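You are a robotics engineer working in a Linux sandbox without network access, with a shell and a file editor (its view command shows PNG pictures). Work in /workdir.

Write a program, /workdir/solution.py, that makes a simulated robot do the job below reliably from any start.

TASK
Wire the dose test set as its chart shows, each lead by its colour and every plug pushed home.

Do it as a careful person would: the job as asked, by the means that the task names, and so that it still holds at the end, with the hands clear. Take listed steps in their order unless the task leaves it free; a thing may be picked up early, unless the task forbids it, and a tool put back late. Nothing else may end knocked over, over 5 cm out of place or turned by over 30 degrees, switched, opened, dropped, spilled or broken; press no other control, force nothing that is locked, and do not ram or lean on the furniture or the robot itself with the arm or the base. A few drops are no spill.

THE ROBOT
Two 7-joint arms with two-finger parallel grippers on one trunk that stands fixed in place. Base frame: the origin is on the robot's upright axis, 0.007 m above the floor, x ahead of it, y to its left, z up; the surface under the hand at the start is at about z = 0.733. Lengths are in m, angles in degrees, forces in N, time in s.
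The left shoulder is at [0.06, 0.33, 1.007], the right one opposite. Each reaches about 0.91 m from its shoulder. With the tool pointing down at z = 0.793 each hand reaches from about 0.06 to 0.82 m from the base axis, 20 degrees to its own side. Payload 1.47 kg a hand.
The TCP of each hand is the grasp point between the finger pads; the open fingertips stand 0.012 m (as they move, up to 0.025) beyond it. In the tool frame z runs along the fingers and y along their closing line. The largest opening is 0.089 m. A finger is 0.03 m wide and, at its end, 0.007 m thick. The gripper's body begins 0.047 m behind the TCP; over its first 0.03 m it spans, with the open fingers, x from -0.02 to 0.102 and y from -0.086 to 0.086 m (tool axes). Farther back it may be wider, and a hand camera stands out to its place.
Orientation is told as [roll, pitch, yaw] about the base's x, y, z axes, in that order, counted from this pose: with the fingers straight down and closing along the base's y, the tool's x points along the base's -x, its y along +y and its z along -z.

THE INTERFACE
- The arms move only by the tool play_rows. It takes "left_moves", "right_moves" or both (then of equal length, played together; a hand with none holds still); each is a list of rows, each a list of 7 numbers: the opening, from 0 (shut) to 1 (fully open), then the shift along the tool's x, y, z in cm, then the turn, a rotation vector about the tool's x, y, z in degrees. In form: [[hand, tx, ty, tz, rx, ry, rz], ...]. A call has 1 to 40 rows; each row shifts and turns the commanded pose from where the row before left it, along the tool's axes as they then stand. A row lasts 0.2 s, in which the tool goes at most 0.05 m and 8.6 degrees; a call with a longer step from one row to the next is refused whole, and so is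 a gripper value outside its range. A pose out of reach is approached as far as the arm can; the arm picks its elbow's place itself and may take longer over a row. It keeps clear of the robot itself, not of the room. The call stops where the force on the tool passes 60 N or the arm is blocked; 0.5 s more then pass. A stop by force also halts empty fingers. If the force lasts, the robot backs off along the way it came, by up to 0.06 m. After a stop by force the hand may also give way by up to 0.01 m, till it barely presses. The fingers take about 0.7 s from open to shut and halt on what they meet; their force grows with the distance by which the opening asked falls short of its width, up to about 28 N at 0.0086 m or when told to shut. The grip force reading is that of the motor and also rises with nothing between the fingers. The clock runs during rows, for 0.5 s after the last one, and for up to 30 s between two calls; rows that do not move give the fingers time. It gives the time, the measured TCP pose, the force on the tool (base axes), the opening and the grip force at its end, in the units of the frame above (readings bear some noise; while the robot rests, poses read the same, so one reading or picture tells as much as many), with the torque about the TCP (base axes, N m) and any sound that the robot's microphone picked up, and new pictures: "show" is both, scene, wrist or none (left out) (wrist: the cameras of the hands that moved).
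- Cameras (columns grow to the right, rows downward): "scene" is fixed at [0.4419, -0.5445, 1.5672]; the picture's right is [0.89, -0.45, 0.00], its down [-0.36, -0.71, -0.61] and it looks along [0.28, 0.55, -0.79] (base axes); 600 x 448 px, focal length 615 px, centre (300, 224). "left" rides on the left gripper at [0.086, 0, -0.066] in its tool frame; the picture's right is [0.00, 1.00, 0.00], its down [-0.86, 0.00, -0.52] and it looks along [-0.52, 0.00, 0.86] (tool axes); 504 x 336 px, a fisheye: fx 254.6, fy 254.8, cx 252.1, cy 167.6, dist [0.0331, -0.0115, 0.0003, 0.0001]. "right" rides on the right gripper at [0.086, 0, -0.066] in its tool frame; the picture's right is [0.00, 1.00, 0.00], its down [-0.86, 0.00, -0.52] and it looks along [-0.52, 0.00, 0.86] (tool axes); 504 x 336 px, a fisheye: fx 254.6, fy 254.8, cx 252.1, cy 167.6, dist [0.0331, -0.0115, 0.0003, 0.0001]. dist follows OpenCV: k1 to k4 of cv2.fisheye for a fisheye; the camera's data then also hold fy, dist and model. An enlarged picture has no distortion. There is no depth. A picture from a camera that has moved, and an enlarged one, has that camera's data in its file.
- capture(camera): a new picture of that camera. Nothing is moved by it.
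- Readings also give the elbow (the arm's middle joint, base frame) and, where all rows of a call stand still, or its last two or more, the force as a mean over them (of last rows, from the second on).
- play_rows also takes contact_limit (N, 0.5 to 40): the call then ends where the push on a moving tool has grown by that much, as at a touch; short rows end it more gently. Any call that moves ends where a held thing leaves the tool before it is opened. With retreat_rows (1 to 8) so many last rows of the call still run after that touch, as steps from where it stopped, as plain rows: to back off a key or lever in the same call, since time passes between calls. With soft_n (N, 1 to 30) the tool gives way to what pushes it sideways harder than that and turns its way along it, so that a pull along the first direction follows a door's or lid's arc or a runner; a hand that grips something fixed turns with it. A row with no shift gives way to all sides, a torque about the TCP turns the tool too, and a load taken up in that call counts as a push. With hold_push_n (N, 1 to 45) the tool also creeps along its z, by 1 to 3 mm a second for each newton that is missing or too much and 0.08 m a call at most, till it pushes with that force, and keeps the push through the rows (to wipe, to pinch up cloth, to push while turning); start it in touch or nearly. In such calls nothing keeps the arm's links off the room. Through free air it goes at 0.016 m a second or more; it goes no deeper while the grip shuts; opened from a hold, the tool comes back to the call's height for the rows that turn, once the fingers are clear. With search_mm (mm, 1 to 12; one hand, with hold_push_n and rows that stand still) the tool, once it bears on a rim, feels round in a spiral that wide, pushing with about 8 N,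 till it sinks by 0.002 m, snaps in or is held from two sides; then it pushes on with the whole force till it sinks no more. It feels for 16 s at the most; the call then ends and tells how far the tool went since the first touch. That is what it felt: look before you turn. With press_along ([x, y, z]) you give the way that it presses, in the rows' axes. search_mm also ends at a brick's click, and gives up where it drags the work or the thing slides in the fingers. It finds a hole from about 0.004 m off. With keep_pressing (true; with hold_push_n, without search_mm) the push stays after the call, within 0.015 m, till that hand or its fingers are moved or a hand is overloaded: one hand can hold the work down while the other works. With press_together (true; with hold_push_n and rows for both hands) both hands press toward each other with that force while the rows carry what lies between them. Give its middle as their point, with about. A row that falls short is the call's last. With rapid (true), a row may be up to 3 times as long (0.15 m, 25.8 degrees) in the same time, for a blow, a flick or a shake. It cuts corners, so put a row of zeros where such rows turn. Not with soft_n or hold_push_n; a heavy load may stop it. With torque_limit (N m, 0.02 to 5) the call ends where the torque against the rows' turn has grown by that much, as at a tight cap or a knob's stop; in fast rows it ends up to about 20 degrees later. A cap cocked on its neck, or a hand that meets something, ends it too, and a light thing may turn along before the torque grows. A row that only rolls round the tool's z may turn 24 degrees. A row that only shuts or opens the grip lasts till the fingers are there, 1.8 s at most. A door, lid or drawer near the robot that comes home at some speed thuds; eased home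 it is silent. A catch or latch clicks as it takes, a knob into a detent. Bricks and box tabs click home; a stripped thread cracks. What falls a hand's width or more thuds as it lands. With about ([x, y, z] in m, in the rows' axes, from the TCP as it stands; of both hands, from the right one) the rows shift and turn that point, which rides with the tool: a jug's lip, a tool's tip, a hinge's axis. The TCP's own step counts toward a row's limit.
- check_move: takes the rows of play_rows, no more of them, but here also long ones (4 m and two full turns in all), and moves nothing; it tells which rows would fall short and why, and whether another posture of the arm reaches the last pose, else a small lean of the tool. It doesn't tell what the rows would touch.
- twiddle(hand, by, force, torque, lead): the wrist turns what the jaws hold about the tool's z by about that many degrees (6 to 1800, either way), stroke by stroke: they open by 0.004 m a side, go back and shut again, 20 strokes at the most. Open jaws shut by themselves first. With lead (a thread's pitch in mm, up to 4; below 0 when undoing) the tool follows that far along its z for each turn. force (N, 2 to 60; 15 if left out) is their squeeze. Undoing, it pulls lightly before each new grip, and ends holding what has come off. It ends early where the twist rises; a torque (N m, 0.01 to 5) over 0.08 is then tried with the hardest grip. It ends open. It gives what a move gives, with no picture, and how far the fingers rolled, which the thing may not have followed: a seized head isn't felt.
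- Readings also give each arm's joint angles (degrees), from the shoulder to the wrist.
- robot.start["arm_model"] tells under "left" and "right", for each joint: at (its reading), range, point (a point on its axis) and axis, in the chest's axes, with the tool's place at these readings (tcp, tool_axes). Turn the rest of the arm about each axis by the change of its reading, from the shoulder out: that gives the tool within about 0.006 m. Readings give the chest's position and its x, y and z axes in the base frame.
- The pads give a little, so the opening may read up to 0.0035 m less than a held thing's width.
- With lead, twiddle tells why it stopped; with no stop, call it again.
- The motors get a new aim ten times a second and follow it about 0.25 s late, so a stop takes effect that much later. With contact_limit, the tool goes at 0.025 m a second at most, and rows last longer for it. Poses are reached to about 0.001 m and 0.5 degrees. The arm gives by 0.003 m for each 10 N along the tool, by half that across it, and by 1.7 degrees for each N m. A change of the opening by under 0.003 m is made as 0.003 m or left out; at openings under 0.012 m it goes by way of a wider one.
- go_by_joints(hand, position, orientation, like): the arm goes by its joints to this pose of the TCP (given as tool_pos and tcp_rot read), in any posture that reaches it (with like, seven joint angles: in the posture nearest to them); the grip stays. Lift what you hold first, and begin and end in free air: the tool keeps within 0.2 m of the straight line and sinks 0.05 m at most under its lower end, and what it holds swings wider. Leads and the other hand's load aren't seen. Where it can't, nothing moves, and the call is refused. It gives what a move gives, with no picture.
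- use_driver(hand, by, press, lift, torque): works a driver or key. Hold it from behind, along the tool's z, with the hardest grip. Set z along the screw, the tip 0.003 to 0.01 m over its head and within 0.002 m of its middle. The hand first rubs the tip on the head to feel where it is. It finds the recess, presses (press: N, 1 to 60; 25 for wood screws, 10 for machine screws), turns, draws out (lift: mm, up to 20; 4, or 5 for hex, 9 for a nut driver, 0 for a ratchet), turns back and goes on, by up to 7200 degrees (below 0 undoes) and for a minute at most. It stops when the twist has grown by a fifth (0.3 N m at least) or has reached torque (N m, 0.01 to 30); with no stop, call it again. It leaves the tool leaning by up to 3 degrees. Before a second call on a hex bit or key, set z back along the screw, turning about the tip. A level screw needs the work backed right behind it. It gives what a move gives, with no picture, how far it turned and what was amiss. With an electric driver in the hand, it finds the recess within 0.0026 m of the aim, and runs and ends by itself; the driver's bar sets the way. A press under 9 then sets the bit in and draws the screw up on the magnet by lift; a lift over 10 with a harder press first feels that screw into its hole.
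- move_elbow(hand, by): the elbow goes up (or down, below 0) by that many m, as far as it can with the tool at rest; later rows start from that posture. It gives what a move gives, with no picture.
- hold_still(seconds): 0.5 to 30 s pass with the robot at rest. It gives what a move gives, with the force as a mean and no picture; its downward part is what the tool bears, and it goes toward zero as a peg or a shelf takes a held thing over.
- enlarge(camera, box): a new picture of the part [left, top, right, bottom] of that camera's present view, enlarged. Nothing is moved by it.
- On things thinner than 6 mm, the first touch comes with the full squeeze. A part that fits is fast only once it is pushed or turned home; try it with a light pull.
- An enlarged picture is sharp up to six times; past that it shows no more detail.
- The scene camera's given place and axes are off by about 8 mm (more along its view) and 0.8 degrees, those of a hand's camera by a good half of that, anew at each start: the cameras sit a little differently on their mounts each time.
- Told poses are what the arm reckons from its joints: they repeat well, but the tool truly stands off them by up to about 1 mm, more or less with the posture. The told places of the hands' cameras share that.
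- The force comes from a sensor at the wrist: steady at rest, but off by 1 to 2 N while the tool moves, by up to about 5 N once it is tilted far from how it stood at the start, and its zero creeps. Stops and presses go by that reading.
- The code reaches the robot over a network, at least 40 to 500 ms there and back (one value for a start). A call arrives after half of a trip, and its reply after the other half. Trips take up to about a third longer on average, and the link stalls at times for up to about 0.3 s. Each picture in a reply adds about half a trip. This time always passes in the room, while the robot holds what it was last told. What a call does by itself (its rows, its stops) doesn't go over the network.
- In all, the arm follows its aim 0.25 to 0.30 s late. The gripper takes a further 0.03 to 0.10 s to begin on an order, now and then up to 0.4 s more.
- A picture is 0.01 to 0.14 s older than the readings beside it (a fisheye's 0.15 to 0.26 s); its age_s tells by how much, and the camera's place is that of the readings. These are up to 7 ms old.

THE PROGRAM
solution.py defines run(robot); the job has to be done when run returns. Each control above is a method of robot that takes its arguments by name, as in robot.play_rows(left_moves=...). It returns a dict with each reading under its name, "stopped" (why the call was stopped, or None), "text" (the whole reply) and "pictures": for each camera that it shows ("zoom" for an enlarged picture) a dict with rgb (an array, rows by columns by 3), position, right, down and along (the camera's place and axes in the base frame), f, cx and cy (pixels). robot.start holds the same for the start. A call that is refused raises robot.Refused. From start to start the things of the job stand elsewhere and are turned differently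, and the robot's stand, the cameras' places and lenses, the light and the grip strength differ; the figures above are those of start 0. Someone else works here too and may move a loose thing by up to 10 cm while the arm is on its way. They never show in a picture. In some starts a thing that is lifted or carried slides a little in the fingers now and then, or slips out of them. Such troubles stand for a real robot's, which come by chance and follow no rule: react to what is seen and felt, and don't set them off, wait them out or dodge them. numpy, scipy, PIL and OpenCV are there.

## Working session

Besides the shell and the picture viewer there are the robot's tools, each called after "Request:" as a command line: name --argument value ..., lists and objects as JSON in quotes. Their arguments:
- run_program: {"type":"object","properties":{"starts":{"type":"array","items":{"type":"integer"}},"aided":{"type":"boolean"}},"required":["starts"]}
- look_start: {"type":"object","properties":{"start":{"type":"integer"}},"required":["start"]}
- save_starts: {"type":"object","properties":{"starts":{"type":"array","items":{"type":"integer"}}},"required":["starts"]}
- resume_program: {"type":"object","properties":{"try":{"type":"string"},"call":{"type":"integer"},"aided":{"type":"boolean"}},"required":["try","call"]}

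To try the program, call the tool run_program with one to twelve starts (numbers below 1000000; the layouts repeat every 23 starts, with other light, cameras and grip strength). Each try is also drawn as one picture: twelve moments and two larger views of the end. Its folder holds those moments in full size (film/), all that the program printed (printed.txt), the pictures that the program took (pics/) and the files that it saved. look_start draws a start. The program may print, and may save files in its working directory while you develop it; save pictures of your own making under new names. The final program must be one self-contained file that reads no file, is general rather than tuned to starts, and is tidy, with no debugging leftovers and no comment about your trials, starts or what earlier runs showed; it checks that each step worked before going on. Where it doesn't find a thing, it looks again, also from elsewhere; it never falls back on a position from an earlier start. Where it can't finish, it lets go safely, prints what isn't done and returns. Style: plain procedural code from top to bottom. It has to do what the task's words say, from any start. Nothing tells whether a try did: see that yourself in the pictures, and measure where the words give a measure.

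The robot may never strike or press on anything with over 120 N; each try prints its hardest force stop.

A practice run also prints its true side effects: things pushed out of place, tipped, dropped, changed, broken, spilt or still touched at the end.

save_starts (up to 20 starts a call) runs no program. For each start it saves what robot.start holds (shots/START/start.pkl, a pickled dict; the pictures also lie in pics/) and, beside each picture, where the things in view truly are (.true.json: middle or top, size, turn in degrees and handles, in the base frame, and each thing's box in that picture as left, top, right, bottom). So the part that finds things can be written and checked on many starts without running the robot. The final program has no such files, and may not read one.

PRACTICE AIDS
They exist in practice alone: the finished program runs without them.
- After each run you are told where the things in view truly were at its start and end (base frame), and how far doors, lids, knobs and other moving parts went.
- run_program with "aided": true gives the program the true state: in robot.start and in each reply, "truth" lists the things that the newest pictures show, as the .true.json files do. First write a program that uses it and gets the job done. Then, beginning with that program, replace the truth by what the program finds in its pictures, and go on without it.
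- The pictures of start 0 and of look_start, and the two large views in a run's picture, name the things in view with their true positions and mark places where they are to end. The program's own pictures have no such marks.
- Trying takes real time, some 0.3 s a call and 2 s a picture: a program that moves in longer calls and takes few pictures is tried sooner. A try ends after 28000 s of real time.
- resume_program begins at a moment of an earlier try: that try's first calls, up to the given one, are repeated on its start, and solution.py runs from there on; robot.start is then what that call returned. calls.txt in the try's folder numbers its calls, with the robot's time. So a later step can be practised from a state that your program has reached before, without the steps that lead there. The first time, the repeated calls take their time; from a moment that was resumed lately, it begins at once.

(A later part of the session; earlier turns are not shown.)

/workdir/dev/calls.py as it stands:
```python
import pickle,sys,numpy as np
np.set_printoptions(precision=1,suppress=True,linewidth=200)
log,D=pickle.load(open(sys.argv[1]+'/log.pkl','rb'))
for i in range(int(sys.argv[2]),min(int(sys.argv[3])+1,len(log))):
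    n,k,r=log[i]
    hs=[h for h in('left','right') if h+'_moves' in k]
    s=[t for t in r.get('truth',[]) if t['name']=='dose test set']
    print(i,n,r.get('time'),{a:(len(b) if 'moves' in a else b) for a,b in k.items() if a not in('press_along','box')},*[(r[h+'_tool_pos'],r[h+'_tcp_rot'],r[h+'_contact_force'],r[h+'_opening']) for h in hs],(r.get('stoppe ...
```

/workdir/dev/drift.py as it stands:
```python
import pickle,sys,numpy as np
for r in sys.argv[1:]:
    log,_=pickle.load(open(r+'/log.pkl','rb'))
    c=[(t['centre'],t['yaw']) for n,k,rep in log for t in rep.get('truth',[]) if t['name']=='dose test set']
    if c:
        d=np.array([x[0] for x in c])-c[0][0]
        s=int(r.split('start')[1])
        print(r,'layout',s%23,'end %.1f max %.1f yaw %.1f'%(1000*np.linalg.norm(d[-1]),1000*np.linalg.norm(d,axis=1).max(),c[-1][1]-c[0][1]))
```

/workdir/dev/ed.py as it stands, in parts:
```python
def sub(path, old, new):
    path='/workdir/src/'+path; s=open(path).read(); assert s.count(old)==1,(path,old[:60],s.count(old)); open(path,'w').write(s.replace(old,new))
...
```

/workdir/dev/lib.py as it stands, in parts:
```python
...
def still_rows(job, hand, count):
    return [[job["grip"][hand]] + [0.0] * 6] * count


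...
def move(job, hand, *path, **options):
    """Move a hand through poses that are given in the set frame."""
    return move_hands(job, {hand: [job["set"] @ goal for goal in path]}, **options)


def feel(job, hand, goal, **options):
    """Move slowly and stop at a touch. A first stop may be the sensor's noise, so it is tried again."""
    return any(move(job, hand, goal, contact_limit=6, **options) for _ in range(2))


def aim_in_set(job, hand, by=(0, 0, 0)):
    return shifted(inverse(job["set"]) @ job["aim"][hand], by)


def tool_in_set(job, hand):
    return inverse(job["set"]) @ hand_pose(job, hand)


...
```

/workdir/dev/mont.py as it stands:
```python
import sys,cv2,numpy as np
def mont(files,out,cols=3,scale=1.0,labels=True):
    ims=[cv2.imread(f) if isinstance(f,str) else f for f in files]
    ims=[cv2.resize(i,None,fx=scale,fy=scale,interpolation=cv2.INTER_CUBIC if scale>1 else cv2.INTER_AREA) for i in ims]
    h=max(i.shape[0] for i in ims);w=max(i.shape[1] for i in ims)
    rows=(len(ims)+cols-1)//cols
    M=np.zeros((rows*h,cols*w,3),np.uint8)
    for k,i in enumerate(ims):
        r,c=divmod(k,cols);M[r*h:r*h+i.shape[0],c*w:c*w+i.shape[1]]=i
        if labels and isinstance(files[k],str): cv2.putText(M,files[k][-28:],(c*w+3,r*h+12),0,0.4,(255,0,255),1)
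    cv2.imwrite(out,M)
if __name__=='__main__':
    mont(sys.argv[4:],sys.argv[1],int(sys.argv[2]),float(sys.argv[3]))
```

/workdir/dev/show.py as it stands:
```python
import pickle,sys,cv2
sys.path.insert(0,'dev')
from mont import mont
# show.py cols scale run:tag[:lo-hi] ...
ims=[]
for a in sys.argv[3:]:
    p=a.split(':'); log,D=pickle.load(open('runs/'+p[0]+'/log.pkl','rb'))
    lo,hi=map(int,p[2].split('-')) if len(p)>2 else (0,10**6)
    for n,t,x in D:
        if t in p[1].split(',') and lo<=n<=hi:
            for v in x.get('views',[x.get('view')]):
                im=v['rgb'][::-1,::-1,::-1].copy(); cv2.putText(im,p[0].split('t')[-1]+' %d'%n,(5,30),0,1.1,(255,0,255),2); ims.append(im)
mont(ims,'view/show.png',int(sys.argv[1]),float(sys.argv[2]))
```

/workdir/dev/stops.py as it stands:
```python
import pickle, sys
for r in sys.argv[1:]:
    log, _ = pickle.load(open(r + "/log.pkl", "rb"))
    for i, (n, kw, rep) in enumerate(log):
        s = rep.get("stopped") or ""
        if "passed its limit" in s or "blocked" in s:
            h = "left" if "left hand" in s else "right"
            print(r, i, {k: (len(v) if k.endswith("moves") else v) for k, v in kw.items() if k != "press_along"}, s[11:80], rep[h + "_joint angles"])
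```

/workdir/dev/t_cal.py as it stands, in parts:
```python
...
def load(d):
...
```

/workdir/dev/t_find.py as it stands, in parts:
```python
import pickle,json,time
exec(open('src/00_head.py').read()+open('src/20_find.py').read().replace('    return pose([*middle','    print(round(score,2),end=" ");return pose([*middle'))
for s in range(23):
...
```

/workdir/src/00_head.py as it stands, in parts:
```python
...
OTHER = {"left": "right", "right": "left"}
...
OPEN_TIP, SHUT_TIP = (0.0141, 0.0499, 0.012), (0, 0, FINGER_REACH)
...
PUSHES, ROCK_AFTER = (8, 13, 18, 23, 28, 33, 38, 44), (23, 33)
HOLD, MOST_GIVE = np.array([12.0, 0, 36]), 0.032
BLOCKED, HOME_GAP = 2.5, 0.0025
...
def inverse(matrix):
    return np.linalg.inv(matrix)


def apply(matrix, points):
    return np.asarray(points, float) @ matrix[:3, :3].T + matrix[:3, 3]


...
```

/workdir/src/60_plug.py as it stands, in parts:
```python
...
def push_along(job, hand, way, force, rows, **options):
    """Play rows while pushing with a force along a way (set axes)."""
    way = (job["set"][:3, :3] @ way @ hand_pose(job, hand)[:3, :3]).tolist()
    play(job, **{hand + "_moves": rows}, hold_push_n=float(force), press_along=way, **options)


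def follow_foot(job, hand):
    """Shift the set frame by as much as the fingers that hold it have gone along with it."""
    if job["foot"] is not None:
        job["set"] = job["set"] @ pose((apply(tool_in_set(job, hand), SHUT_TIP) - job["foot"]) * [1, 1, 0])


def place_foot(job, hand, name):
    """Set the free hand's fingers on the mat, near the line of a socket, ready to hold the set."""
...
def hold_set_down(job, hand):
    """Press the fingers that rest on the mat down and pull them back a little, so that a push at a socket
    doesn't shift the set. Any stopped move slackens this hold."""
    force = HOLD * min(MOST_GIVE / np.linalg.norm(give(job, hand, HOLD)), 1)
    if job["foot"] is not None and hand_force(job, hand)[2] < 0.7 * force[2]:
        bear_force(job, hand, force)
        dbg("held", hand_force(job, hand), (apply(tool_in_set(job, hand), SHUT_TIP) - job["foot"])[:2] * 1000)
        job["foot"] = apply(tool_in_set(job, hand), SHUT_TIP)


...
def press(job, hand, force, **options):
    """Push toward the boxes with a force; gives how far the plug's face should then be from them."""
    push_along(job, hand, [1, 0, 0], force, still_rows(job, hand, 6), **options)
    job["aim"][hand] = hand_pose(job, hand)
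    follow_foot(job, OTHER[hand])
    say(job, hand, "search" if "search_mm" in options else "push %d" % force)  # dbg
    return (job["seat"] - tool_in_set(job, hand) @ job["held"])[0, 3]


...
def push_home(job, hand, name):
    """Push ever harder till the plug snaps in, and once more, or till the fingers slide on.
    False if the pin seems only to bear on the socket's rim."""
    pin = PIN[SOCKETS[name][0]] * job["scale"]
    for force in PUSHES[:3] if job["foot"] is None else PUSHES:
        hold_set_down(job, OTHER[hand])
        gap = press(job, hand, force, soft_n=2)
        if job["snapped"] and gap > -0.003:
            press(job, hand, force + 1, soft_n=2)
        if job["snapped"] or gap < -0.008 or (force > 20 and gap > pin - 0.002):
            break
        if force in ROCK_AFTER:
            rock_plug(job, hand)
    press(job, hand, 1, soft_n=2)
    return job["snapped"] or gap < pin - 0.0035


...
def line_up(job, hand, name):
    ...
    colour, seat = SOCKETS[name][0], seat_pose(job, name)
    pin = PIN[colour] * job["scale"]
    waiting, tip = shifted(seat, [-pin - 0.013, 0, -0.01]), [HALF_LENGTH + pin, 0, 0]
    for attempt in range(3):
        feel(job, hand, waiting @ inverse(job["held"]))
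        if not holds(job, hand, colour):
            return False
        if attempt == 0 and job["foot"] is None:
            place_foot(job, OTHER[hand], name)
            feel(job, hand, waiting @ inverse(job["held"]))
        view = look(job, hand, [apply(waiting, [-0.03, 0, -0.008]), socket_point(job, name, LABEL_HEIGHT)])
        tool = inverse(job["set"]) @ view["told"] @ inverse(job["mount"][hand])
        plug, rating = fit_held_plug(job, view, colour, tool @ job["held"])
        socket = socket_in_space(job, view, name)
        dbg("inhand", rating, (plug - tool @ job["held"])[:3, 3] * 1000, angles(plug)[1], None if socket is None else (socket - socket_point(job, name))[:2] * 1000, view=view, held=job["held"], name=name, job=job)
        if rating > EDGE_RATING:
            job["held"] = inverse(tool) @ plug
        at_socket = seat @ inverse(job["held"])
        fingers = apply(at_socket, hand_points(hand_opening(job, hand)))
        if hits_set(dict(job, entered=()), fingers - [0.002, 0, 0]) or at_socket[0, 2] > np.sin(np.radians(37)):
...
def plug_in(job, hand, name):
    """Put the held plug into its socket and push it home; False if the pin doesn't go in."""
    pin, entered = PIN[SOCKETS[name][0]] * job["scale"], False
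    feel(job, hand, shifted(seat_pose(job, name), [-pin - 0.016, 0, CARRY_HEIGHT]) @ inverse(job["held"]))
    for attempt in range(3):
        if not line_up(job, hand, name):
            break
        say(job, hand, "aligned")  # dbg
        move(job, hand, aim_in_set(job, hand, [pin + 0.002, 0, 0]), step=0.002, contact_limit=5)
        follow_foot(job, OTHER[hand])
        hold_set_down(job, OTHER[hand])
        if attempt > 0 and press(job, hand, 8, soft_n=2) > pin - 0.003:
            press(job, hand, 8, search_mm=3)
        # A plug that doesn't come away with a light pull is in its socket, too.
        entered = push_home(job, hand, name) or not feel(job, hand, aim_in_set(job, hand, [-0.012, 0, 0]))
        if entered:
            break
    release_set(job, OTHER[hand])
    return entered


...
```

```bash
cd /workdir && cat > /tmp/e.py <<'E'
import sys; sys.path.insert(0,'dev')
from ed import *
sub('00_head.py','np.array([12.0, 0, 36]), 0.032','np.array([11.0, 0, 36]), 0.032')
sub('60_plug.py','''[:2] * 1000)
        job["foot"] = apply(tool_in_set(job, hand), SHUT_TIP)
''','''[:2] * 1000)
        follow_foot(job, hand)
''')
sub('60_plug.py','''            place_foot(job, OTHER[hand], name)
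            feel(job, hand, waiting @ inverse(job["held"]))
''','''            place_foot(job, OTHER[hand], name)
            feel(job, hand, waiting @ inverse(job["held"]))
        hold_set_down(job, OTHER[hand])
''')
sub('60_plug.py','''        follow_foot(job, OTHER[hand])
        hold_set_down(job, OTHER[hand])
        if attempt > 0''','''        if attempt > 0''')
sub('60_plug.py','''        move(job, hand, aim_in_set(job, hand, [pin + 0.002''','''        hold_set_down(job, OTHER[hand])
        move(job, hand, aim_in_set(job, hand, [pin + 0.002''')
sub('60_plug.py','''        hold_set_down(job, OTHER[hand])
        gap =''','''        gap =''')
sub('60_plug.py','''    push_along(job, hand, [1, 0, 0], force, still_rows(job, hand, 6), **options)''','''    hold_set_down(job, OTHER[hand])
    push_along(job, hand, [1, 0, 0], force, still_rows(job, hand, 6), **options)''')
E
python3 /tmp/e.py; sh dev/mk.sh; diff dev/src_024/60_plug.py src/60_plug.py
```

```text
50c50
<         if np.linalg.norm(missing) < 5 and abs(missing[2]) < 3:
---
>         if np.linalg.norm(missing) < 4:
70,72c70,71
< def hold_set_down(job, hand, name):
<     """Press the free hand's fingers on the mat, near the line of a socket, and pull them back a
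<     little, so that a push at that socket doesn't shift the set."""
---
> def place_foot(job, hand, name):
>     """Set the free hand's fingers on the mat, near the line of a socket, ready to hold the set."""
76,79c75,85
<     spots = [free_spot(job, [-0.21, along, 0], 0.008, (-0.214, -0.17), along + side * np.array(span))
<              for span in ((0.06, 0.13), (0.13, 0.19))]
<     if any(touch_mat(job, hand, spot, (20, 29, 38)) for spot in spots):
<         force = HOLD * min(MOST_GIVE / np.linalg.norm(give(job, hand, HOLD)), 1)
---
>     for span in (0.06, 0.13), (0.13, 0.19):
>         spot = free_spot(job, [-0.21, along, 0], 0.008, (-0.214, -0.17), along + side * np.array(span))
>         if touch_mat(job, hand, spot, (20, 29, 38)):
>             return
> 
> 
> def hold_set_down(job, hand):
>     """Press the fingers that rest on the mat down and pull them back a little, so that a push at a socket
>     doesn't shift the set. Any stopped move slackens this hold."""
>     force = HOLD * min(MOST_GIVE / np.linalg.norm(give(job, hand, HOLD)), 1)
>     if job["foot"] is not None and hand_force(job, hand)[2] < 0.7 * force[2]:
81d86
<         push_along(job, hand, [0, 0, -1], force[2], still_rows(job, hand, 2), keep_pressing=True)
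136a142
>     hold_set_down(job, OTHER[hand])
188c194
<             hold_set_down(job, OTHER[hand], name)
---
>             place_foot(job, OTHER[hand], name)
189a196
>         hold_set_down(job, OTHER[hand])
219a227
>         hold_set_down(job, OTHER[hand])
246c254
<             hold_set_down(job, OTHER[hand], name)
---
>             place_foot(job, OTHER[hand], name)
```

Request:
run_program --starts '[130,10,134]' --aided true

```text
start 130: the program ran to its end; ended at 1566 s after 800 calls; force stops 1, the hardest at 67 N; side effects: none; picture: runs/025_start130/film.png
truly, at the start (base frame, m): blue test lead middle [0.55, -0.09, 0.754]; blue plug middle [0.544, 0.109, 0.759], turned -39.0 degrees; blue plug middle [0.556, -0.307, 0.759], turned -162.0 degrees; red test lead middle [0.474, -0.121, 0.754]; red plug middle [0.457, 0.092, 0.759], turned 1.0 degrees; red plug middle [0.526, -0.325, 0.759], turned -162.0 degrees; white test lead middle [0.446, -0.11, 0.754]; white plug middle [0.437, 0.096, 0.758], turned 2.0 degrees; white plug middle [0.465, -0.307, 0.758], turned 171.0 degrees; yellow test lead middle [0.421, -0.112, 0.757]; yellow plug middle [0.385, 0.066, 0.759], turned 52.0 degrees; yellow plug middle [0.397, -0.309, 0.759], turned -144.0 degrees; dose test set middle [0.526, -0.118, 0.792], turned -88.0 degrees
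truly, at the end (base frame, m): blue test lead middle [0.493, -0.022, 0.77]; blue plug middle [0.587, 0.127, 0.793], turned -88.0 degrees; blue plug middle [0.596, -0.134, 0.793], turned -88.0 degrees; red test lead middle [0.452, -0.088, 0.764]; red plug middle [0.583, -0.059, 0.793], turned -89.0 degrees; red plug middle [0.509, -0.216, 0.759], turned -117.0 degrees; white test lead middle [0.479, -0.085, 0.77]; white plug middle [0.58, 0.027, 0.793], turned -88.0 degrees; white plug middle [0.587, -0.172, 0.793], turned -89.0 degrees; yellow test lead middle [0.481, -0.196, 0.773]; yellow plug middle [0.587, -0.097, 0.793], turned -88.0 degrees; yellow plug middle [0.592, -0.259, 0.793], turned -88.0 degrees; dose test set middle [0.526, -0.118, 0.792], turned -88.0 degrees
Not done, no plug is home in: battery OUT

start 10: the program ran to its end; ended at 1107 s after 616 calls; force stops 0; side effects: none; picture: runs/025_start10/film.png
truly, at the start (base frame, m): blue test lead middle [0.566, 0.1, 0.746]; blue plug middle [0.531, 0.309, 0.75], turned 8.0 degrees; blue plug middle [0.626, -0.094, 0.75], turned -159.0 degrees; red test lead middle [0.53, 0.095, 0.746]; red plug middle [0.506, 0.278, 0.75], turned 32.0 degrees; red plug middle [0.55, -0.085, 0.75], turned -148.0 degrees; white test lead middle [0.483, 0.07, 0.746]; white plug middle [0.459, 0.266, 0.749], turned 14.0 degrees; white plug middle [0.523, -0.113, 0.749], turned -161.0 degrees; yellow test lead middle [0.462, 0.078, 0.746]; yellow plug middle [0.425, 0.265, 0.75], turned 21.0 degrees; yellow plug middle [0.471, -0.114, 0.75], turned 173.0 degrees; dose test set middle [0.55, 0.094, 0.782], turned -82.0 degrees
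truly, at the end (base frame, m): blue test lead middle [0.527, 0.166, 0.764]; blue plug middle [0.592, 0.328, 0.783], turned -82.0 degrees; blue plug middle [0.628, 0.084, 0.783], turned -82.0 degrees; red test lead middle [0.556, -0.003, 0.765]; red plug middle [0.608, 0.154, 0.782], turned -82.0 degrees; red plug middle [0.649, -0.125, 0.783], turned -83.0 degrees; white test lead middle [0.517, 0.101, 0.761]; white plug middle [0.596, 0.235, 0.782], turned -82.0 degrees; white plug middle [0.623, 0.048, 0.782], turned -82.0 degrees; yellow test lead middle [0.526, 0.018, 0.766]; yellow plug middle [0.615, 0.119, 0.783], turned -82.0 degrees; yellow plug middle [0.638, -0.033, 0.783], turned -82.0 degrees; dose test set middle [0.561, 0.093, 0.782], turned -82.0 degrees
All eight plugs are home.

start 134: the program ran to its end; ended at 1028 s after 545 calls; force stops 0; side effects: none; picture: runs/025_start134/film.png
truly, at the start (base frame, m): blue test lead middle [0.61, -0.04, 0.747]; blue plug middle [0.645, 0.17, 0.752], turned 4.0 degrees; blue plug middle [0.601, -0.238, 0.752], turned -151.0 degrees; red test lead middle [0.546, -0.033, 0.747]; red plug middle [0.577, 0.185, 0.752], turned -6.0 degrees; red plug middle [0.533, -0.251, 0.752], turned 174.0 degrees; white test lead middle [0.499, -0.054, 0.747]; white plug middle [0.529, 0.144, 0.751], turned 12.0 degrees; white plug middle [0.509, -0.248, 0.751], turned -157.0 degrees; yellow test lead middle [0.46, -0.019, 0.749]; yellow plug middle [0.469, 0.18, 0.752], turned -43.0 degrees; yellow plug middle [0.417, -0.23, 0.752], turned 169.0 degrees; dose test set middle [0.59, -0.037, 0.786], turned -96.0 degrees
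truly, at the end (base frame, m): blue test lead middle [0.571, 0.062, 0.764]; blue plug middle [0.684, 0.199, 0.786], turned -96.0 degrees; blue plug middle [0.657, -0.063, 0.786], turned -96.0 degrees; red test lead middle [0.559, -0.12, 0.763]; red plug middle [0.654, 0.013, 0.786], turned -95.0 degrees; red plug middle [0.624, -0.286, 0.786], turned -97.0 degrees; white test lead middle [0.547, 0.002, 0.764]; white plug middle [0.663, 0.101, 0.786], turned -96.0 degrees; white plug middle [0.642, -0.099, 0.786], turned -96.0 degrees; yellow test lead middle [0.555, -0.094, 0.773]; yellow plug middle [0.653, -0.024, 0.787], turned -96.0 degrees; yellow plug middle [0.636, -0.187, 0.787], turned 84.0 degrees; dose test set middle [0.589, -0.037, 0.786], turned -96.0 degrees
All eight plugs are home.
```

```bash
cd /workdir; python3 dev/stops.py runs/025_start* ; python3 dev/summ.py runs/025_start130 -v | cut -c1-460; python3 dev/summ.py runs/025_start10 -v | cut -c1-460; python3 dev/summ.py runs/025_start134 | cut -c1-400; python3 dev/drift.py runs/025*
```

```text
runs/025_start130 513 {'left_moves': 3} row 3 (left hand): the force on the tool passed its limit at 67 N (th [26.0, 17.9, 6.4, 130.7, 10.4, 26.9, 116.4]
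== 025_start130 
cal(23 16 8 0.17) felt[-0.8 -0.6]
[58] DOSE 0.86 [-53.6 -181.2] -74.5 1.17 right 8 7 4 0 0.86 0 0.59 |dn 0.66 2.7 F |cl 14.1 2.2 |br [-208.5 43.1] -20.0 1.38 F[8.6 2.8 36.8] [0. -0.1] |ih 1.01 [-0.2 0.2 0.1] 0.46 [0.4 0.2] |a:-33.4(0.6,0.7) F[9.2 1.9 36.] [-0.1 -0.3] |8:-10.2 |13:-8.7 |18:-2.2 |23:3.3* |1:3.5(-0.2,-0.3) => True True
[117] PRINT 0.88 [-141.2 -187.4] -100.0 0.81 right 8 0 4 0 0.99 0 0.53 |dn 1.04 2.9 F |cl 17.6 2.8 |br [-212.6 5.4] -20.0 1.41 F[8.7 2.5 37.2] [-0.1 -0.2] |ih 1.13 [0.5 0.5 0.2] 0.30 [0.2 0.4] |a:-12.4(-0.1,0.5) F[9.7 2.3 36.6] [0.3 -0.5] |8:-4.4 |13:-3.1 |18:0.8* |19:0.9 |1:0.9(1.,-0.2) => True True
[175] kV 0.86 [-208. 189.9] 137.0 0.92 left 8 0 4 0 0.99 0 0.60 |dn 0.74 2.6 F |cl 13.6 3.0 |br [-208.5 -45.2] 20.0 1.51 F[3.4 -3.5 36.6] [-0.4 0.1] |ih 1.18 [-0.7 0.1 -0.1] -0.10 [1. 1.2] |a:-17.2(-0.1,0.3) F[2.3 -2. 37.4] [0.5 0.4] |8:-3.8 |13:0.1* |14:0.1 |1:0.2(0.2,0.3) => True True
[236] sens 0.86 [-209.9 -186.] -60.0 0.66 right 8 0 4 0 0.99 0 0.38 |dn 0.94 3.2 F |cl 13.6 6.2 |br [-216.7 -81.6] -20.0 1.09 F[8.2 3.3 32.6] [0.1 -0.2] |ih 1.14 [-0.6 0.2 -0.2] -0.81 [0.4 1.1] |a:-17.(-0.1,0.2) F[8.1 2.5 33.] [0.7 -0.6] |8:-4.4 |13:-0.8* |14:-0.7 |1:-0.3(0.6,0.2) => True True
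[292] bat 0.87 [-81.7 -206.5] -74.5 0.76 right 8 0 4 0 0.99 0 0.59 |dn 0.84 2.9 F |cl 13.6 2.6 |CARRY False stopped in row 1 (right hand): the force on the tool changed by as much as => False False
[314] bat 0.86 [-88.7 -204.5] -73.0 0.75 right 8 0 4 0 0.99 0 0.58 |dn 1.04 3.5 F |cl 13.6 3.2 |CARRY False stopped in row 1 (right hand): the force on the tool changed by as much as => False False
[338] bat 0.86 [-88.8 -204.8] -71.5 0.75 right 8 0 4 0 0.99 0 0.57 |DRAW red 0.57 right 8 0 4 0 1 0 0.57 [-32.5 0.] |dn 1.04 3.3 F |SHIFT [-37.1 -14.] 7.7 |DRAWSTOP stopped in row 1 (right hand): the force on the tool changed => False False
[358] ion 0.86 [-54.7 230.5] 67.0 0.91 left 14 0 4 0 0.85 0 0.71 |dn 0.60 2.6 F |cl 13.6 2.6 |br [-208.5 178.6] 20.0 1.49 F[8.5 -2.2 35.5] [0.1 -0.] |ih 1.01 [-0. -0. 0.2] 0.23 [0.8 1.4] |a:-34.3(0.4,-0.4) F[8.6 -2. 35.4] [-0.5 0.] |8:-11. |13:-4.6 |18:0.1* |19:0.1 |1:0.2(0.2,-0.) => True True
[419] bat 0.87 [-88.3 -205.] -71.5 0.75 right 8 0 4 0 0.99 0 0.57 |dn 1.04 4.9 F |cl 13.6 5.8 |CARRY False stopped in row 1 (right hand): the force on the tool changed by as much as => False False
[444] POWER 0.85 [-136. 212.3] 90.0 2.47 left 22 4 2 0 0.5 0.59 0.73 |dn 4.55 -0.2  => False False
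[463] bat 0.87 [-89.5 -205.8] -71.5 0.75 right 8 0 4 0 0.99 0 0.57 |dn 1.14 2.5 F |cl 13.6 5.4 |CARRY False stopped in row 1 (right hand): the force on the tool changed by as much as => False False |MENDED right [63.3, -44.0, -34.0]
[488] POWER 0.85 [-136. 211.] 91.5 2.11 left 22 4 2 0 0.5 0.22 0.73 |dn 3.95 0.3  => False False
[507] POWER 0.85 [-136. 211.] 91.5 2.14 left 22 4 2 0 0.5 0.25 0.73 |DRAW red 0.58 left 8 0 4 0 1 0.00 0.60 [-31.5 0.] |dn 0.94 3.9 F |SHIFT [30.7 32.6] 7.7 => False False
[530] POWER 0.87 [-106.1 244.5] 83.0 0.80 left 8 0 4 0 0.99 0 0.64 |dn 0.94 3.2 F |cl 13.6 3.1 |br [-208.5 -7.5] 20.0 1.44 F[3.4 -3.4 38.1] [-0.7 0.2] |ih 1.16 [-0. -0. 0.3] -0.07 [1. 1.3] |a:-12.8(0.5,0.3) F[1.8 -3.1 39.4] [0.4 0.4] |8:-3.9 |13:0.* |14:0.1 |1:0.1(-0.6,0.2) => True True
[595] prn 0.88 [-154. 222.] 93.0 0.81 left 8 0 4 0 0.99 0 0.61 |dn 0.74 3.1 F |cl 17.6 3.4 |br [-208.5 79.6] 20.0 1.51 F[9.1 -1.2 35.2] [-0.2 0.1] |ih 1.03 [0.7 0.3 -0.1] -0.06 [1.1 0.8] |a:-12.3(0.3,-0.6) F[8.2 -2.2 35.9] [1.5 -0.9] |8:-5.8 |13:-2.* |14:-0.7 |1:-0.6(1.2,-0.1) => True True
[655] bat 0.87 [-106.5 -181.6] -91.5 0.80 right 8 0 4 0 0.99 0 0.57 |DRAW red 1.96 right 2 0 4 0 1 0 0.58 [-66.8 1.8] |dn 1.08 2.5 F |SHIFT [-27.7 70.1] 3.2 => False False
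[679] bat 0.86 [-120.8 -109.1] -71.5 0.74 right 8 0 4 0 0.99 0 0.55 |dn 0.94 5.0 F |cl 13.6 4.7 |CARRY False stopped in row 1 (right hand): the force on the tool changed by as much as => False False
[704] bat 0.85 [-121.2 -110.9] -63.0 0.72 right 8 0 4 0 0.99 0 0.54 |dn 0.84 4.6 F |cl 13.6 6.3 |CARRY False stopped in row 1 (right hand): the force on the tool changed by as much as => False False
[729] bat 0.86 [-121.4 -114.] -57.0 0.70 right 8 0 4 0 0.99 0 0.53 |DRAW red 0.55 right 8 0 4 0 1 0 0.52 [-32.5 -0.] |dn 0.84 4.8 F |SHIFT [32.6 23.2] 7.2 => False False
[753] bat 0.84 [-84.4 -93.6] -41.5 0.67 right 8 0 4 0 0.99 0 0.58 |dn 1.14 3.1 F |cl 14.7 3.0 |CARRY False stopped in row 1 (right hand): the force on the tool changed by as much as => False False
[778] bat 0.86 [-91.3 -97.] -35.5 0.65 right 8 0 4 0 0.99 0 0.56 |dn 0.84 1.7 F |cl 14.1 3.0 |CARRY False stopped in row 1 (right hand): the force on the tool changed by as much as => False False real 2972 cpu 133 gaps -0.0 0.2 0.2 0.2 0.6 0.2 0.2
== 025_start10 
cal(24 16 8 0.12) felt[-0.7 -0.9]
[58] DOSE 0.86 [-23.3 -188.3] -78.5 inf None None |DRAW blue 1.78 right 2 16 2 0 1 0 0.73 [-32.2 -0.5] |dn -0.19 0.2 F |SHIFT [-52.8 -38.] 7.2 |DRAWSTOP stopped in row 4 (right hand): the force on the tool changed => False False
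[75] POWER 0.86 [-87. 188.5] 110.0 0.86 left 8 0 4 0 0.99 0 0.62 |dn 1.93 4.1 F |cl 12.7 4.9 |br [-204.8 -7.1] 20.0 1.27 F[8.7 -2.4 36.3] [-0.1 0.1] |ih 1.12 [0. 0.1 0.3] 0.01 [1.6 0.1] |a:-11.8(-0.2,0.) F[8.3 -2. 36.7] [-0.4 -0.1] |8:-6.5 |13:-5.2 |18:-4.1 |23:0.1* |24:0.4 |1:0.1(-0.6,0.8) => True True |TRACK 12 [4.1 1. -0.4] 0.61
[135] DOSE 0.86 [-78. -224.2] -97.5 1.55 right 8 0 4 4 0.61 0.22 0.77 |dn -1.06 -0.1 F |cl 13.2 0.1 |br [-204.8 40.7] -20.0 1.79 F[8.2 1.2 36.] [-0.3 0.] |ih 1.11 [-0.6 -0.1 -0.4] 0.09 [1.8 -0.8] |a:-32.6(-0.2,0.1) F[8.3 1.7 37.5] [-0.6 0.3] |8:-13.3 |13:-10.6 |18:-10. |23:-9.4 |r:-8.7 |28:-3.1 |33:1.6* |34:5.9 |1:5.3(5.1,-0.2) => True True |TRACK 9 [10.2 1.7 1.2] 0.79
[194] PRINT 0.89 [-127.2 -204.3] -73.0 0.79 right 8 0 4 0 0.99 0 0.70 |dn 0.33 2.2 F |cl 16.8 3.1 |br [-204.8 5.1] -20.0 1.60 F[8.7 3. 36.7] [-0.2 -0.1] |ih 1.05 [0.3 0.2 -0.3] 0.48 [2.2 -0.7] |a:-12.4(0.3,-0.) F[8.6 2.5 37.6] [-0.5 0.2] |8:-4.5 |13:-1.5 |18:0.3* |19:0.2 |1:0.3(0.1,-0.) => True True
[250] back [-19. -1. 0.] |br [-200.9 0.] 0.0 -0.01 F[5. 3.2 21.6] 1.0 |SLID_BACK [7.8 0.9 20.3] [-17. -1.5]
[275] kV 0.85 [-169.5 188.8] 104.5 0.81 left 8 0 4 0 0.99 0 0.5 |dn 0.83 3.1 F |cl 12.7 4.1 |br [-185.3 -50.5] 20.0 1.32 F[7.6 -1.4 36.1] [-0. -0.1] |ih 1.24 [0. 0. 0.] 0.01 [1.8 -0.9] |a:-16.5(-0.1,-0.3) F[8.1 -1.9 37.7] [-0.3 0.1] |8:-6.4 |13:-5.2 |18:-3.9 |23:0.1* |24:0.6 |1:0.1(-0.3,0.1) => True True |MENDED left [63.2, -44.1, -33.7] |TRACK 12 [3.8 0.1 -0.3] 0.68
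[338] bat 0.86 [-100.3 -187.2] -51.5 0.74 right 8 0 4 0 0.99 0 0.71 |dn 0.73 2.1 F |cl 12.7 2.4 |br [-208.7 -170.7] -20.0 1.79 F[9.6 2.7 36.2] [0. -0.] |ih 1.13 [-0.8 -0.1 -0.1] -0.16 [0.8 -0.6] |a:-11.1(0.3,0.7) F[10.1 1.9 35.7] [-0.8 -0.3] |8:-5.4 |13:-5.4 |18:-3. |23:-0.4* |24:-0.1 |1:-0.5(1.,0.4) => True True
[399] prn 0.88 [-135.5 184.3] 94.5 0.80 left 8 0 4 0 0.99 0 0.54 |dn 1.13 0.8  |cl 17.3 3.2 |br [-204.8 75.2] 20.0 1.30 F[8.1 -1.8 35.7] [-0. 0.3] |ih 1.01 [0.7 0.2 -0.1] -0.22 [2.2 -2.5] |a:-11.5(-0.2,-0.2) F[8.1 -1.9 34.8] [-0.7 0.4] |8:-5.6 |13:-4.3 |18:-4.2 |23:1.* |24:1. |1:0.8(-0.4,0.) => True True
[463] ion 0.86 [-52.5 199.7] 73.0 0.98 left 8 -4 4 0 0.94 0 0.61 |dn 0.88 2.0 F |cl 12.7 4.3 |br [-200.9 168.7] 20.0 1.06 F[6.8 -2.4 29.6] [0.1 0.1] |ih 1.05 [-0.2 -0.1 -0.] -0.12 [2.5 -1.1] |a:-32.4(0.2,-0.3) F[6.5 -1.7 30.3] [-0.3 -0.2] |8:-11.1 |13:-9.7 |18:-3.2 |23:0.4* |24:0.5 |1:0.5(-1.1,-0.2) => True True
[526] sens 0.86 [-182.5 -199.9] -83.0 0.79 right 8 0 4 0 0.99 0 0.63 |dn 0.63 2.4 F |cl 12.7 2.7 |br [-208.7 -77.1] -20.0 1.50 F[9.4 1.1 36.2] [-0.6 0.3] |ih 1.20 [0. -0. 0.1] 0.01 [2.1 -1.1] |a:-16.4(0.3,0.2) F[10. 1.2 35.2] [-1.5 1.3] |8:-5.3 |13:-4.1 |18:0.3* |19:2.4 |1:2.6(-1.9,0.2) => True True |TRACK 12 [5.2 -2.9 0.5] 0.71
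[589] back [-18.1 1.5 0.] |br [-200.9 0.] 0.0 0.08 F[4.3 2.2 20.2] 1.0 |SLID_BACK [7.1 3.3 22.8] [-16.5 1.1] |TRACK 12 [8.2 -1.9 0.1] 0.67 real 2500 cpu 90 gaps 0.4 0.4 -0.2 0.4 -0.2 0.2 0.6 1.4
== 025_start134  cal(23 16 8 0.12) felt[-0.7 -0.4] DOSE*23 POWER*13 PRINT*13 kV*13
[283] ion 0.88 [-43. 203.1] 105.5 inf None None |DRAW blue 1.69 left 8 8 4 0 0.92 0 0.73 [33.5 0.3] |dn 0.44 1.9 F |SHIFT [-38.2 -7.5] 6.4 => False False ion*13 bat*13 prn*13 sens*13 real 2190 cpu 89 gaps 0.2 0.6 0.0 0.6 0.2 -0.2 0.4 0.6
runs/025_start10 layout 10 end 11.0 max 20.6 yaw 0.0
runs/025_start130 layout 15 end 0.0 max 0.0 yaw 0.0
runs/025_start134 layout 19 end 1.0 max 1.0 yaw 0.0
```

```bash
cd /workdir && python3 dev/calls.py runs/025_start130 293 308 | cut -c1-250; python3 - <<'E'
import pickle
log,D=pickle.load(open('runs/025_start130/log.pkl','rb'))
for i in (298,299,300,301,511,512,513,514,686):
    print(i,log[i][0],log[i][2].get('stopped'),log[i][2].get('right_joint angles'),log[i][2].get('left_joint angles'))
for i in (298,299): print(i,{k:(v[:3] if 'moves' in k else v) for k,v in log[i][1].items()})
E
python3 dev/calls.py runs/025_start130 508 516 | cut -c1-250
```

```text
293 play_rows 590.9 {'right_moves': 3, 'left_moves': 3} ([0.3601, 0.4001, 1.0596], [0.0, 0.0, 30.0], [0.5, -0.4, 0.2], 0.0883) ([0.5233, -0.3179, 0.8755], [-0.1, -8.1, -72.5], [-0.4, 0.1, -0.1], 0.0216)   ([0.526, -0.118, 0.792], -88.0)
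294 play_rows 595.1 {'right_moves': 3, 'contact_limit': 6} ([0.5234, -0.3183, 0.7959], [-0.1, -8.0, -72.5], [-0.5, -0.3, 0.0], 0.0216)   ([0.526, -0.118, 0.792], -88.0)
295 play_rows 597.4 {'right_moves': 8, 'contact_limit': 6} ([0.5238, -0.3184, 0.7787], [0.0, -8.0, -72.5], [-0.4, -0.1, 2.9], 0.0216)   ([0.526, -0.118, 0.792], -88.0)
296 play_rows 599.0 {'right_moves': 3} ([0.524, -0.3183, 0.7787], [0.0, -8.0, -72.5], [-1.1, 0.1, 2.6], 0.0136)   ([0.526, -0.118, 0.792], -88.0)
297 play_rows 601.0 {'right_moves': 14, 'contact_limit': 8} ([0.5232, -0.32, 0.7788], [-0.1, -7.9, -72.7], [-1.1, -3.2, 4.9], 0.0136) stopped in row 1 (right hand): the force on the tool changed by as much as   ([0.526, -0.118, 0.792], -88.0)
298 play_rows 605.0 {'right_moves': 5, 'contact_limit': 8} ([0.5155, -0.3163, 0.854], [0.0, -8.1, -72.1], [-0.8, 0.1, -0.5], 0.0136)   ([0.526, -0.118, 0.792], -88.0)
299 play_rows 608.9 {'right_moves': 3, 'contact_limit': 6} ([0.5163, -0.3168, 0.78], [0.0, -8.1, -72.1], [-0.4, 0.0, -0.1], 0.0136)   ([0.526, -0.118, 0.792], -88.0)
300 play_rows 610.5 {'right_moves': 3} ([0.5162, -0.3167, 0.78], [0.0, -8.1, -72.1], [-0.4, 0.1, -0.1], 0.0227)   ([0.526, -0.118, 0.792], -88.0)
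301 play_rows 612.4 {'right_moves': 2, 'contact_limit': 6} ([0.5148, -0.3135, 0.8044], [0.0, -8.1, -72.1], [-0.4, 0.0, -0.4], 0.0227)   ([0.526, -0.118, 0.792], -88.0)
302 play_rows 619.6 {'right_moves': 5, 'contact_limit': 6} ([0.5146, -0.3131, 0.9614], [0.1, -8.1, -72.1], [-0.5, 0.0, -0.1], 0.0227)   ([0.526, -0.118, 0.792], -88.0)
303 play_rows 622.7 {'left_moves': 11, 'right_moves': 11} ([0.421, 0.0262, 1.0659], [0.2, 0.0, 2.0], [0.4, -0.2, -0.1], 0.0883) ([0.4315, -0.2735, 1.0658], [0.0, -0.1, 2.1], [-0.3, 0.0, 0.2], 0.0888)   ([0.526, -0.118, 0.792], -88.0)
304 play_rows 623.8 {'left_moves': 2, 'right_moves': 2} ([0.4211, 0.0266, 1.0659], [0.1, 0.0, 2.0], [0.4, -0.4, -0.1], 0.0883) ([0.4315, -0.2733, 1.0658], [0.0, -0.1, 2.1], [-0.5, 0.4, 0.0], 0.0888)   ([0.526, -0.118, 0.792], -88.0)
305 hold_still 625.0 {'seconds': 0.5}   ([0.526, -0.118, 0.792], -88.0)
306 enlarge None {'camera': 'left'}   ([0.526, -0.118, 0.792], -88.0)
307 enlarge None {'camera': 'right'}   ([0.526, -0.118, 0.792], -88.0)
308 enlarge None {'camera': 'right'}   ([0.526, -0.118, 0.792], -88.0)
298 play_rows None [-59.2, 13.5, 65.1, 130.0, -28.5, 46.1, -82.6] [10.6, -35.6, -17.3, 131.8, -10.0, 82.6, -152.4]
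299 play_rows None [-48.3, 25.7, 52.3, 130.3, -45.9, 40.5, -69.7] [10.6, -35.6, -17.3, 131.8, -10.0, 82.6, -152.4]
300 play_rows None [-48.3, 25.7, 52.3, 130.3, -45.9, 40.5, -69.7] [10.6, -35.6, -17.3, 131.8, -10.0, 82.6, -152.4]
301 play_rows None [-51.4, 21.8, 56.6, 130.8, -40.5, 42.2, -73.3] [10.6, -35.6, -17.3, 131.8, -10.0, 82.6, -152.4]
511 play_rows None [43.1, -48.0, -52.1, 120.7, -36.0, 92.9, -149.6] [26.0, 15.5, 6.4, 130.7, 10.3, 29.3, 116.9]
512 play_rows None [43.1, -48.0, -52.1, 120.7, -36.0, 92.9, -149.6] [26.1, 17.9, 6.4, 130.8, 10.5, 26.8, 116.5]
513 play_rows stopped in row 3 (left hand): the force on the tool passed its limit at 67 N (the readings are from after the stop); the commanded pose is now the measured one [43.1, -48.0, -52.1, 120.7, -36.0, 92.9, -149.6] [26.0, 17.9, 6.4, 130.7, 10.4, 26.9, 116.4]
514 play_rows None [43.1, -48.0, -52.1, 120.7, -36.0, 92.9, -149.6] [19.9, 18.9, 7.1, 128.2, 11.1, 30.6, 99.3]
686 play_rows None [17.8, 12.8, -1.3, 136.4, -14.5, 31.1, -81.4] [-26.1, -34.3, 9.5, 132.0, 5.4, 81.9, -168.9]
298 {'right_moves': [[0.0, -0.3190736111910456, -0.004013277151846421, -2.299436093334264, -2.6652123505127494e-16, 2.0198797427185985e-15, -3.0281223069489177e-16], [0.0, -0.21106607012441467, -0.36787552981184024, -2.241631820736706, 0.0, 0.0, 0.0], [0.0, -0.21106607012441467, -0.36787552981184024, -2.241631820736706, 0.0, 0.0, 0.0]], 'contact_limit': 8}
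299 {'right_moves': [[0.0, 0.5176039848490965, -1.8463922214952683e-07, 3.664364546181432, -1.4513286002792083e-23, -1.7514524097931112e-16, 3.116680128485281e-16], [0.0, 0.5176039848490965, -1.846392221523424e-07, 3.664364546181432, -1.4513286002792083e-23, -1.7514524097931112e-16, 3.116680128485281e-16], [0.0, 0.0, 0.0, 0.0, 0.0, 0.0, 0.0]], 'contact_limit': 6}
508 play_rows 1020.3 {'left_moves': 25, 'right_moves': 25} ([0.4579, 0.0603, 0.8757], [0.1, -8.3, -86.4], [0.5, -0.4, -0.4], 0.0163) ([0.3606, -0.5373, 1.0605], [0.0, -0.1, -30.0], [-0.8, 0.3, 0.3], 0.0888)   ([0.526, -0.118, 0.792], -88.0)
509 play_rows 1024.5 {'left_moves': 4, 'contact_limit': 6} ([0.4578, 0.0609, 0.7954], [0.1, -8.3, -86.5], [0.5, -0.5, -0.4], 0.0163)   ([0.526, -0.118, 0.792], -88.0)
510 play_rows 1025.6 {'left_moves': 2} ([0.4591, 0.0602, 0.7967], [0.1, -8.4, -86.5], [0.4, -0.5, -0.4], 0.0163)   ([0.526, -0.118, 0.792], -88.0)
511 play_rows 1026.7 {'left_moves': 2} ([0.458, 0.0611, 0.7952], [0.1, -8.4, -86.5], [0.6, -0.5, -0.2], 0.0163)   ([0.526, -0.118, 0.792], -88.0)
512 play_rows 1029.1 {'left_moves': 8, 'contact_limit': 6} ([0.4582, 0.0608, 0.7788], [0.1, -8.3, -86.5], [-0.4, 0.0, 3.9], 0.0163)   ([0.526, -0.118, 0.792], -88.0)
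513 play_rows 1030.8 {'left_moves': 3} ([0.4588, 0.0613, 0.7792], [0.2, -8.3, -86.5], [1.1, -0.5, 0.8], 0.0077) stopped in row 3 (left hand): the force on the tool passed its limit at 67   ([0.526, -0.118, 0.792], -88.0)
514 play_rows 1034.4 {'left_moves': 5, 'contact_limit': 5} ([0.4825, 0.0953, 0.7807], [0.2, -8.5, -97.8], [0.4, -0.6, -0.5], 0.0077)   ([0.526, -0.118, 0.792], -88.0)
515 play_rows 1035.9 {'left_moves': 3} ([0.4825, 0.0952, 0.7807], [0.2, -8.5, -97.8], [0.4, -0.4, -0.5], 0.0173)   ([0.526, -0.118, 0.792], -88.0)
516 play_rows 1037.8 {'left_moves': 2, 'contact_limit': 6} ([0.4832, 0.0988, 0.8051], [0.2, -8.5, -97.8], [0.4, -0.3, -0.7], 0.0173)   ([0.526, -0.118, 0.792], -88.0)
```

```bash
cd /workdir && python3 dev/show.py 3 0.6 025_start130:close:290-316 025_start130:close:676-680 && echo ok
```

```text
ok
```

```bash
cd /workdir && python3 - <<'E'
import pickle
log,D=pickle.load(open('runs/025_start130/log.pkl','rb'))
for i,(n,k,r) in enumerate(log):
    if k.get('contact_limit')==8 and r['stopped']:
        p=log[i-1][2]
        print(i,len(k['right_moves']),p['right_joint angles'],r['right_joint angles'],p['right_tool_pos'],r['right_tool_pos'],r['right_contact_force'],round(r['time']-p['time'],1))
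print(log[297][2]['text'][:700])
print([[round(x,2) for x in r] for r in log[297][1]['right_moves']])
E
grep -c "carried False" runs/0{18,19,24}*/debug.txt | grep -v ":0"
```

```text
297 14 [7.3, 16.7, -3.8, 131.4, -13.2, 30.6, -92.6] [-47.6, 27.0, 51.5, 128.7, -46.3, 41.2, -69.6] [0.524, -0.3183, 0.7787] [0.5232, -0.32, 0.7788] [-1.1, -3.2, 4.9] 2.0
321 14 [-2.6, 15.6, 6.1, 133.1, -18.6, 30.5, -89.7] [-39.6, 21.5, 43.0, 131.5, -39.1, 36.5, -75.2] [0.5159, -0.3165, 0.7788] [0.5149, -0.3166, 0.7788] [-0.3, -0.5, -0.1] 1.7
426 13 [7.0, 15.2, -3.4, 133.9, -13.8, 29.2, -95.0] [-34.5, 19.6, 37.6, 132.2, -35.7, 34.5, -79.4] [0.5146, -0.3166, 0.7789] [0.5144, -0.3161, 0.7789] [-0.8, -0.8, 1.7] 1.8
468 13 [7.9, 15.3, -4.3, 133.8, -13.4, 29.4, -95.2] [-51.1, 26.8, 54.9, 130.9, -48.4, 40.7, -70.7] [0.5147, -0.3178, 0.7789] [0.5136, -0.3175, 0.7787] [-0.9, 0.0, 0.9] 2.2
684 13 [20.3, 13.1, -3.7, 136.5, -13.4, 30.6, -82.1] [18.5, 13.0, -1.9, 136.6, -14.3, 30.8, -81.4] [0.481, -0.2219, 0.7788] [0.4797, -0.2213, 0.7788] [-1.2, 1.1, 2.9] 1.2
709 12 [21.0, 12.2, -4.8, 138.3, -14.6, 28.3, -90.0] [-4.1, 13.0, 19.8, 137.7, -24.5, 30.3, -82.7] [0.4793, -0.2241, 0.7789] [0.478, -0.2233, 0.7786] [-1.7, 0.3, 2.2] 1.5
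758 10 [10.5, 16.4, 6.2, 132.7, -18.3, 27.8, -108.0] [-22.0, 21.0, 38.4, 131.3, -37.8, 32.8, -94.1] [0.5104, -0.2054, 0.7789] [0.5093, -0.2052, 0.7789] [-0.6, 0.3, 0.0] 1.6
783 9 [5.4, 15.0, 10.5, 135.3, -20.3, 26.2, -113.1] [-16.3, 17.4, 31.7, 134.6, -32.2, 28.9, -104.4] [0.5023, -0.2103, 0.7787] [0.5004, -0.2103, 0.7788] [-2.3, 0.1, 3.8] 1.5
time: 601.0
left_tool_pos: [0.36, 0.4005, 1.0596]
left_tcp_rot: [0.0, 0.0, 30.0]
left_contact_force: [0.2, 0.2, -0.1]
left_moment: [0.01, 0.03, 0.01]
left_opening: 0.0883
left_gripper_force: 0.0
left_joint angles: [10.5, -35.6, -17.3, 131.8, -10.1, 82.6, -152.4]
left_elbow: [-0.065, 0.369, 1.2741]
right_tool_pos: [0.5232, -0.32, 0.7788]
right_tcp_rot: [-0.1, -7.9, -72.7]
right_contact_force: [-1.1, -3.2, 4.9]
right_moment: [-0.22, -0.23, -0.07]
right_opening: 0.0136
right_gripper_force: 23.3
right_joint angles: [-47.6, 27.0, 51.5, 128.7, -46.3, 41.2, -69.6]
right_elbow: [0.1999, -0.4221, 1.253]
right joints allow a turn about the tool's z of: [320.0, -120.0]
chest position: [-0.0001, 0.0, 1.
[[0.0, -0.34, -0.0, -2.39, 0.0, 0.0, 0.0], [0.0, -0.21, -0.39, -2.24, 0.0, 0.0, 0.0], [0.0, -0.21, -0.39, -2.24, 0.0, 0.0, 0.0], [0.0, -0.46, -0.18, -0.35, -1.04, -0.0, -7.38], [0.0, -0.44, -0.23, -0.35, -1.04, -0.0, -7.38], [0.0, -0.4, -0.28, -0.36, -1.04, -0.0, -7.38], [0.0, -0.37, -0.32, -0.36, -1.04, -0.0, -7.38], [0.0, -0.32, -0.36, -0.37, -1.04, -0.0, -7.38], [0.0, -0.27, -0.39, -0.38, -1.04, -0.0, -7.38], [0.0, -0.22, -0.42, -0.38, -1.04, -0.0, -7.38], [0.0, -0.17, -0.43, -0.39, -1.04, -0.0, -7.38], [0.0, -0.11, -0.44, -0.4, -1.04, -0.0, -7.38], [0.0, -0.05, -0.45, -0.41, -1.04, -0.0, -7.38], [0.0, 0.0, 0.0, 0.0, 0.0, 0.0, 0.0]]
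```

```bash
cd /workdir && for r in runs/0*; do [ -f $r/log.pkl ] && python3 dev/stops.py $r 2>/dev/null; done | sed 's/the force on the tool passed its limit//' | cut -c1-190
```

```text
runs/008_start3 159 {'left_moves': 3} row 2 (left hand):  at 60 N (th [16.9, 38.6, 11.3, 95.1, -28.3, 43.0, -29.8]
runs/010_start10 529 {'right_moves': 7, 'hold_push_n': 35, 'keep_pressing': True} row 7 (right hand): the arm was blocked (hand on something outside);  [24.7, 72.6, 44.0, 58.5, -27.4, 42.0, 
runs/010_start10 565 {'right_moves': 7, 'hold_push_n': 35, 'keep_pressing': True} row 7 (right hand): the arm was blocked (hand on something outside);  [35.0, 79.5, 37.3, 37.9, -19.8, 48.4, 
runs/010_start10 834 {'right_moves': 5, 'hold_push_n': 35, 'keep_pressing': True} row 5 (right hand): the arm was blocked (hand on something outside);  [10.7, 61.8, 42.0, 80.1, -22.0, 33.9, 
runs/010_start10 878 {'right_moves': 7, 'hold_push_n': 35, 'keep_pressing': True} row 7 (right hand): the arm was blocked (hand on something outside);  [13.5, 67.5, 43.7, 69.8, -26.0, 38.0, 
runs/010_start10 945 {'right_moves': 7, 'hold_push_n': 35, 'keep_pressing': True} row 7 (right hand): the arm was blocked (hand on something outside);  [19.8, 75.2, 44.4, 52.5, -27.4, 44.6, 
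runs/010_start11 198 {'right_moves': 7, 'hold_push_n': 35, 'keep_pressing': True} row 7 (right hand): the arm was blocked (hand on something outside);  [19.4, 65.1, 40.5, 72.5, -22.4, 34.6, 
runs/010_start11 666 {'right_moves': 7, 'hold_push_n': 35, 'keep_pressing': True} row 7 (right hand): the arm was blocked (hand on something outside);  [31.6, 58.2, 13.9, 71.1, 15.3, 34.1, -
runs/010_start13 296 {'left_moves': 8, 'hold_push_n': 35, 'keep_pressing': True} row 8 (left hand): the arm was blocked (hand on something outside); t [-125.5, -52.6, 163.8, 81.1, 53.8, 35.9
runs/010_start13 329 {'left_moves': 7, 'hold_push_n': 35, 'keep_pressing': True} row 7 (left hand): the arm was blocked (hand on something outside); t [-125.2, -56.5, 161.7, 74.7, 53.3, 38.1
runs/010_start13 360 {'left_moves': 7, 'hold_push_n': 35, 'keep_pressing': True} row 7 (left hand): the arm was blocked (hand on something outside); t [-126.3, -60.1, 161.6, 68.6, 51.9, 39.0
runs/010_start13 477 {'left_moves': 6, 'hold_push_n': 35, 'keep_pressing': True} row 6 (left hand): the arm was blocked (hand on something outside); t [-123.5, -46.9, 164.7, 92.1, 57.5, 27.1
runs/010_start4 205 {'left_moves': 8, 'hold_push_n': 35, 'keep_pressing': True} row 8 (left hand): the arm was blocked (hand on something outside); t [36.5, 71.2, 37.8, 57.9, -28.4, 35.9, -1
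runs/010_start7 214 {'left_moves': 6, 'hold_push_n': 35, 'keep_pressing': True} row 6 (left hand): the arm was blocked (hand on something outside); t [-113.0, -42.0, 167.2, 98.0, 56.2, 26.8,
runs/010_start7 244 {'left_moves': 5, 'hold_push_n': 35, 'keep_pressing': True} row 5 (left hand): the arm was blocked (hand on something outside); t [-112.1, -45.0, 164.8, 93.4, 56.6, 28.7,
runs/010_start7 274 {'left_moves': 6, 'hold_push_n': 35, 'keep_pressing': True} row 6 (left hand): the arm was blocked (hand on something outside); t [-112.0, -46.8, 163.7, 90.6, 56.0, 29.6,
runs/019_start61 262 {'right_moves': 3} row 3 (right hand):  at 65 N (t [130.5, -12.1, -114.2, 161.3, -32.3, -2.9, -96.3]
runs/019_start61 263 {'right_moves': 4} row 3 (right hand):  at 92 N (t [130.9, -12.2, -115.3, 161.6, -33.2, -3.8, -96.3]
runs/019_start61 264 {'right_moves': 4} row 3 (right hand):  at 95 N (t [131.0, -12.6, -116.1, 161.7, -34.3, -4.4, -96.2]
runs/019_start61 265 {'right_moves': 2, 'hold_push_n': 36.0, 'keep_pressing': True} row 2 (right hand):  at 82 N (t [131.5, -12.3, -116.3, 161.7, -34.1, -4.9, -96.0]
runs/019_start68 423 {'right_moves': 4, 'contact_limit': 6} row 4 (right hand):  at 85 N (t [120.5, -10.7, -105.4, 166.2, -5.6, -6.2, -117.5]
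runs/019_start68 425 {'right_moves': 3} row 3 (right hand):  at 63 N (t [120.8, -10.7, -106.1, 166.5, -6.2, -6.6, -117.2]
runs/019_start68 426 {'right_moves': 4} row 4 (right hand):  at 98 N (t [123.6, -11.4, -109.2, 166.8, -6.1, -8.2, -117.9]
runs/022_start52 83 {'left_moves': 6, 'hold_push_n': 45.0, 'soft_n': 2} row 6 (left hand): the arm was blocked; the commanded pose is now the [18.2, 35.4, -0.8, 98.5, -6.5, 37.6, -154.5]
runs/024_start130 192 {'left_moves': 6, 'hold_push_n': 13.0, 'soft_n': 2} row 6 (right hand):  at 72 N (t [-66.4, 12.2, 89.1, 165.0, 22.8, -3.8, -144.4]
runs/024_start130 193 {'left_moves': 6, 'hold_push_n': 1.0, 'soft_n': 2} row 2 (right hand):  at 62 N (t [-66.6, 11.9, 89.6, 164.7, 22.7, -3.5, -144.2]
runs/024_start130 346 {'left_moves': 2, 'contact_limit': 6} row 2 (right hand):  at 68 N (t [131.1, -10.1, -104.7, 164.4, 4.9, -5.9, -122.5]
runs/024_start134 241 {'left_moves': 2} row 1 (right hand):  at 71 N (t [24.4, 16.6, 14.5, 143.0, 47.8, -2.8, -144.0]
runs/025_start130 513 {'left_moves': 3} row 3 (left hand):  at 67 N (th [26.0, 17.9, 6.4, 130.7, 10.4, 26.9, 116.4]
```

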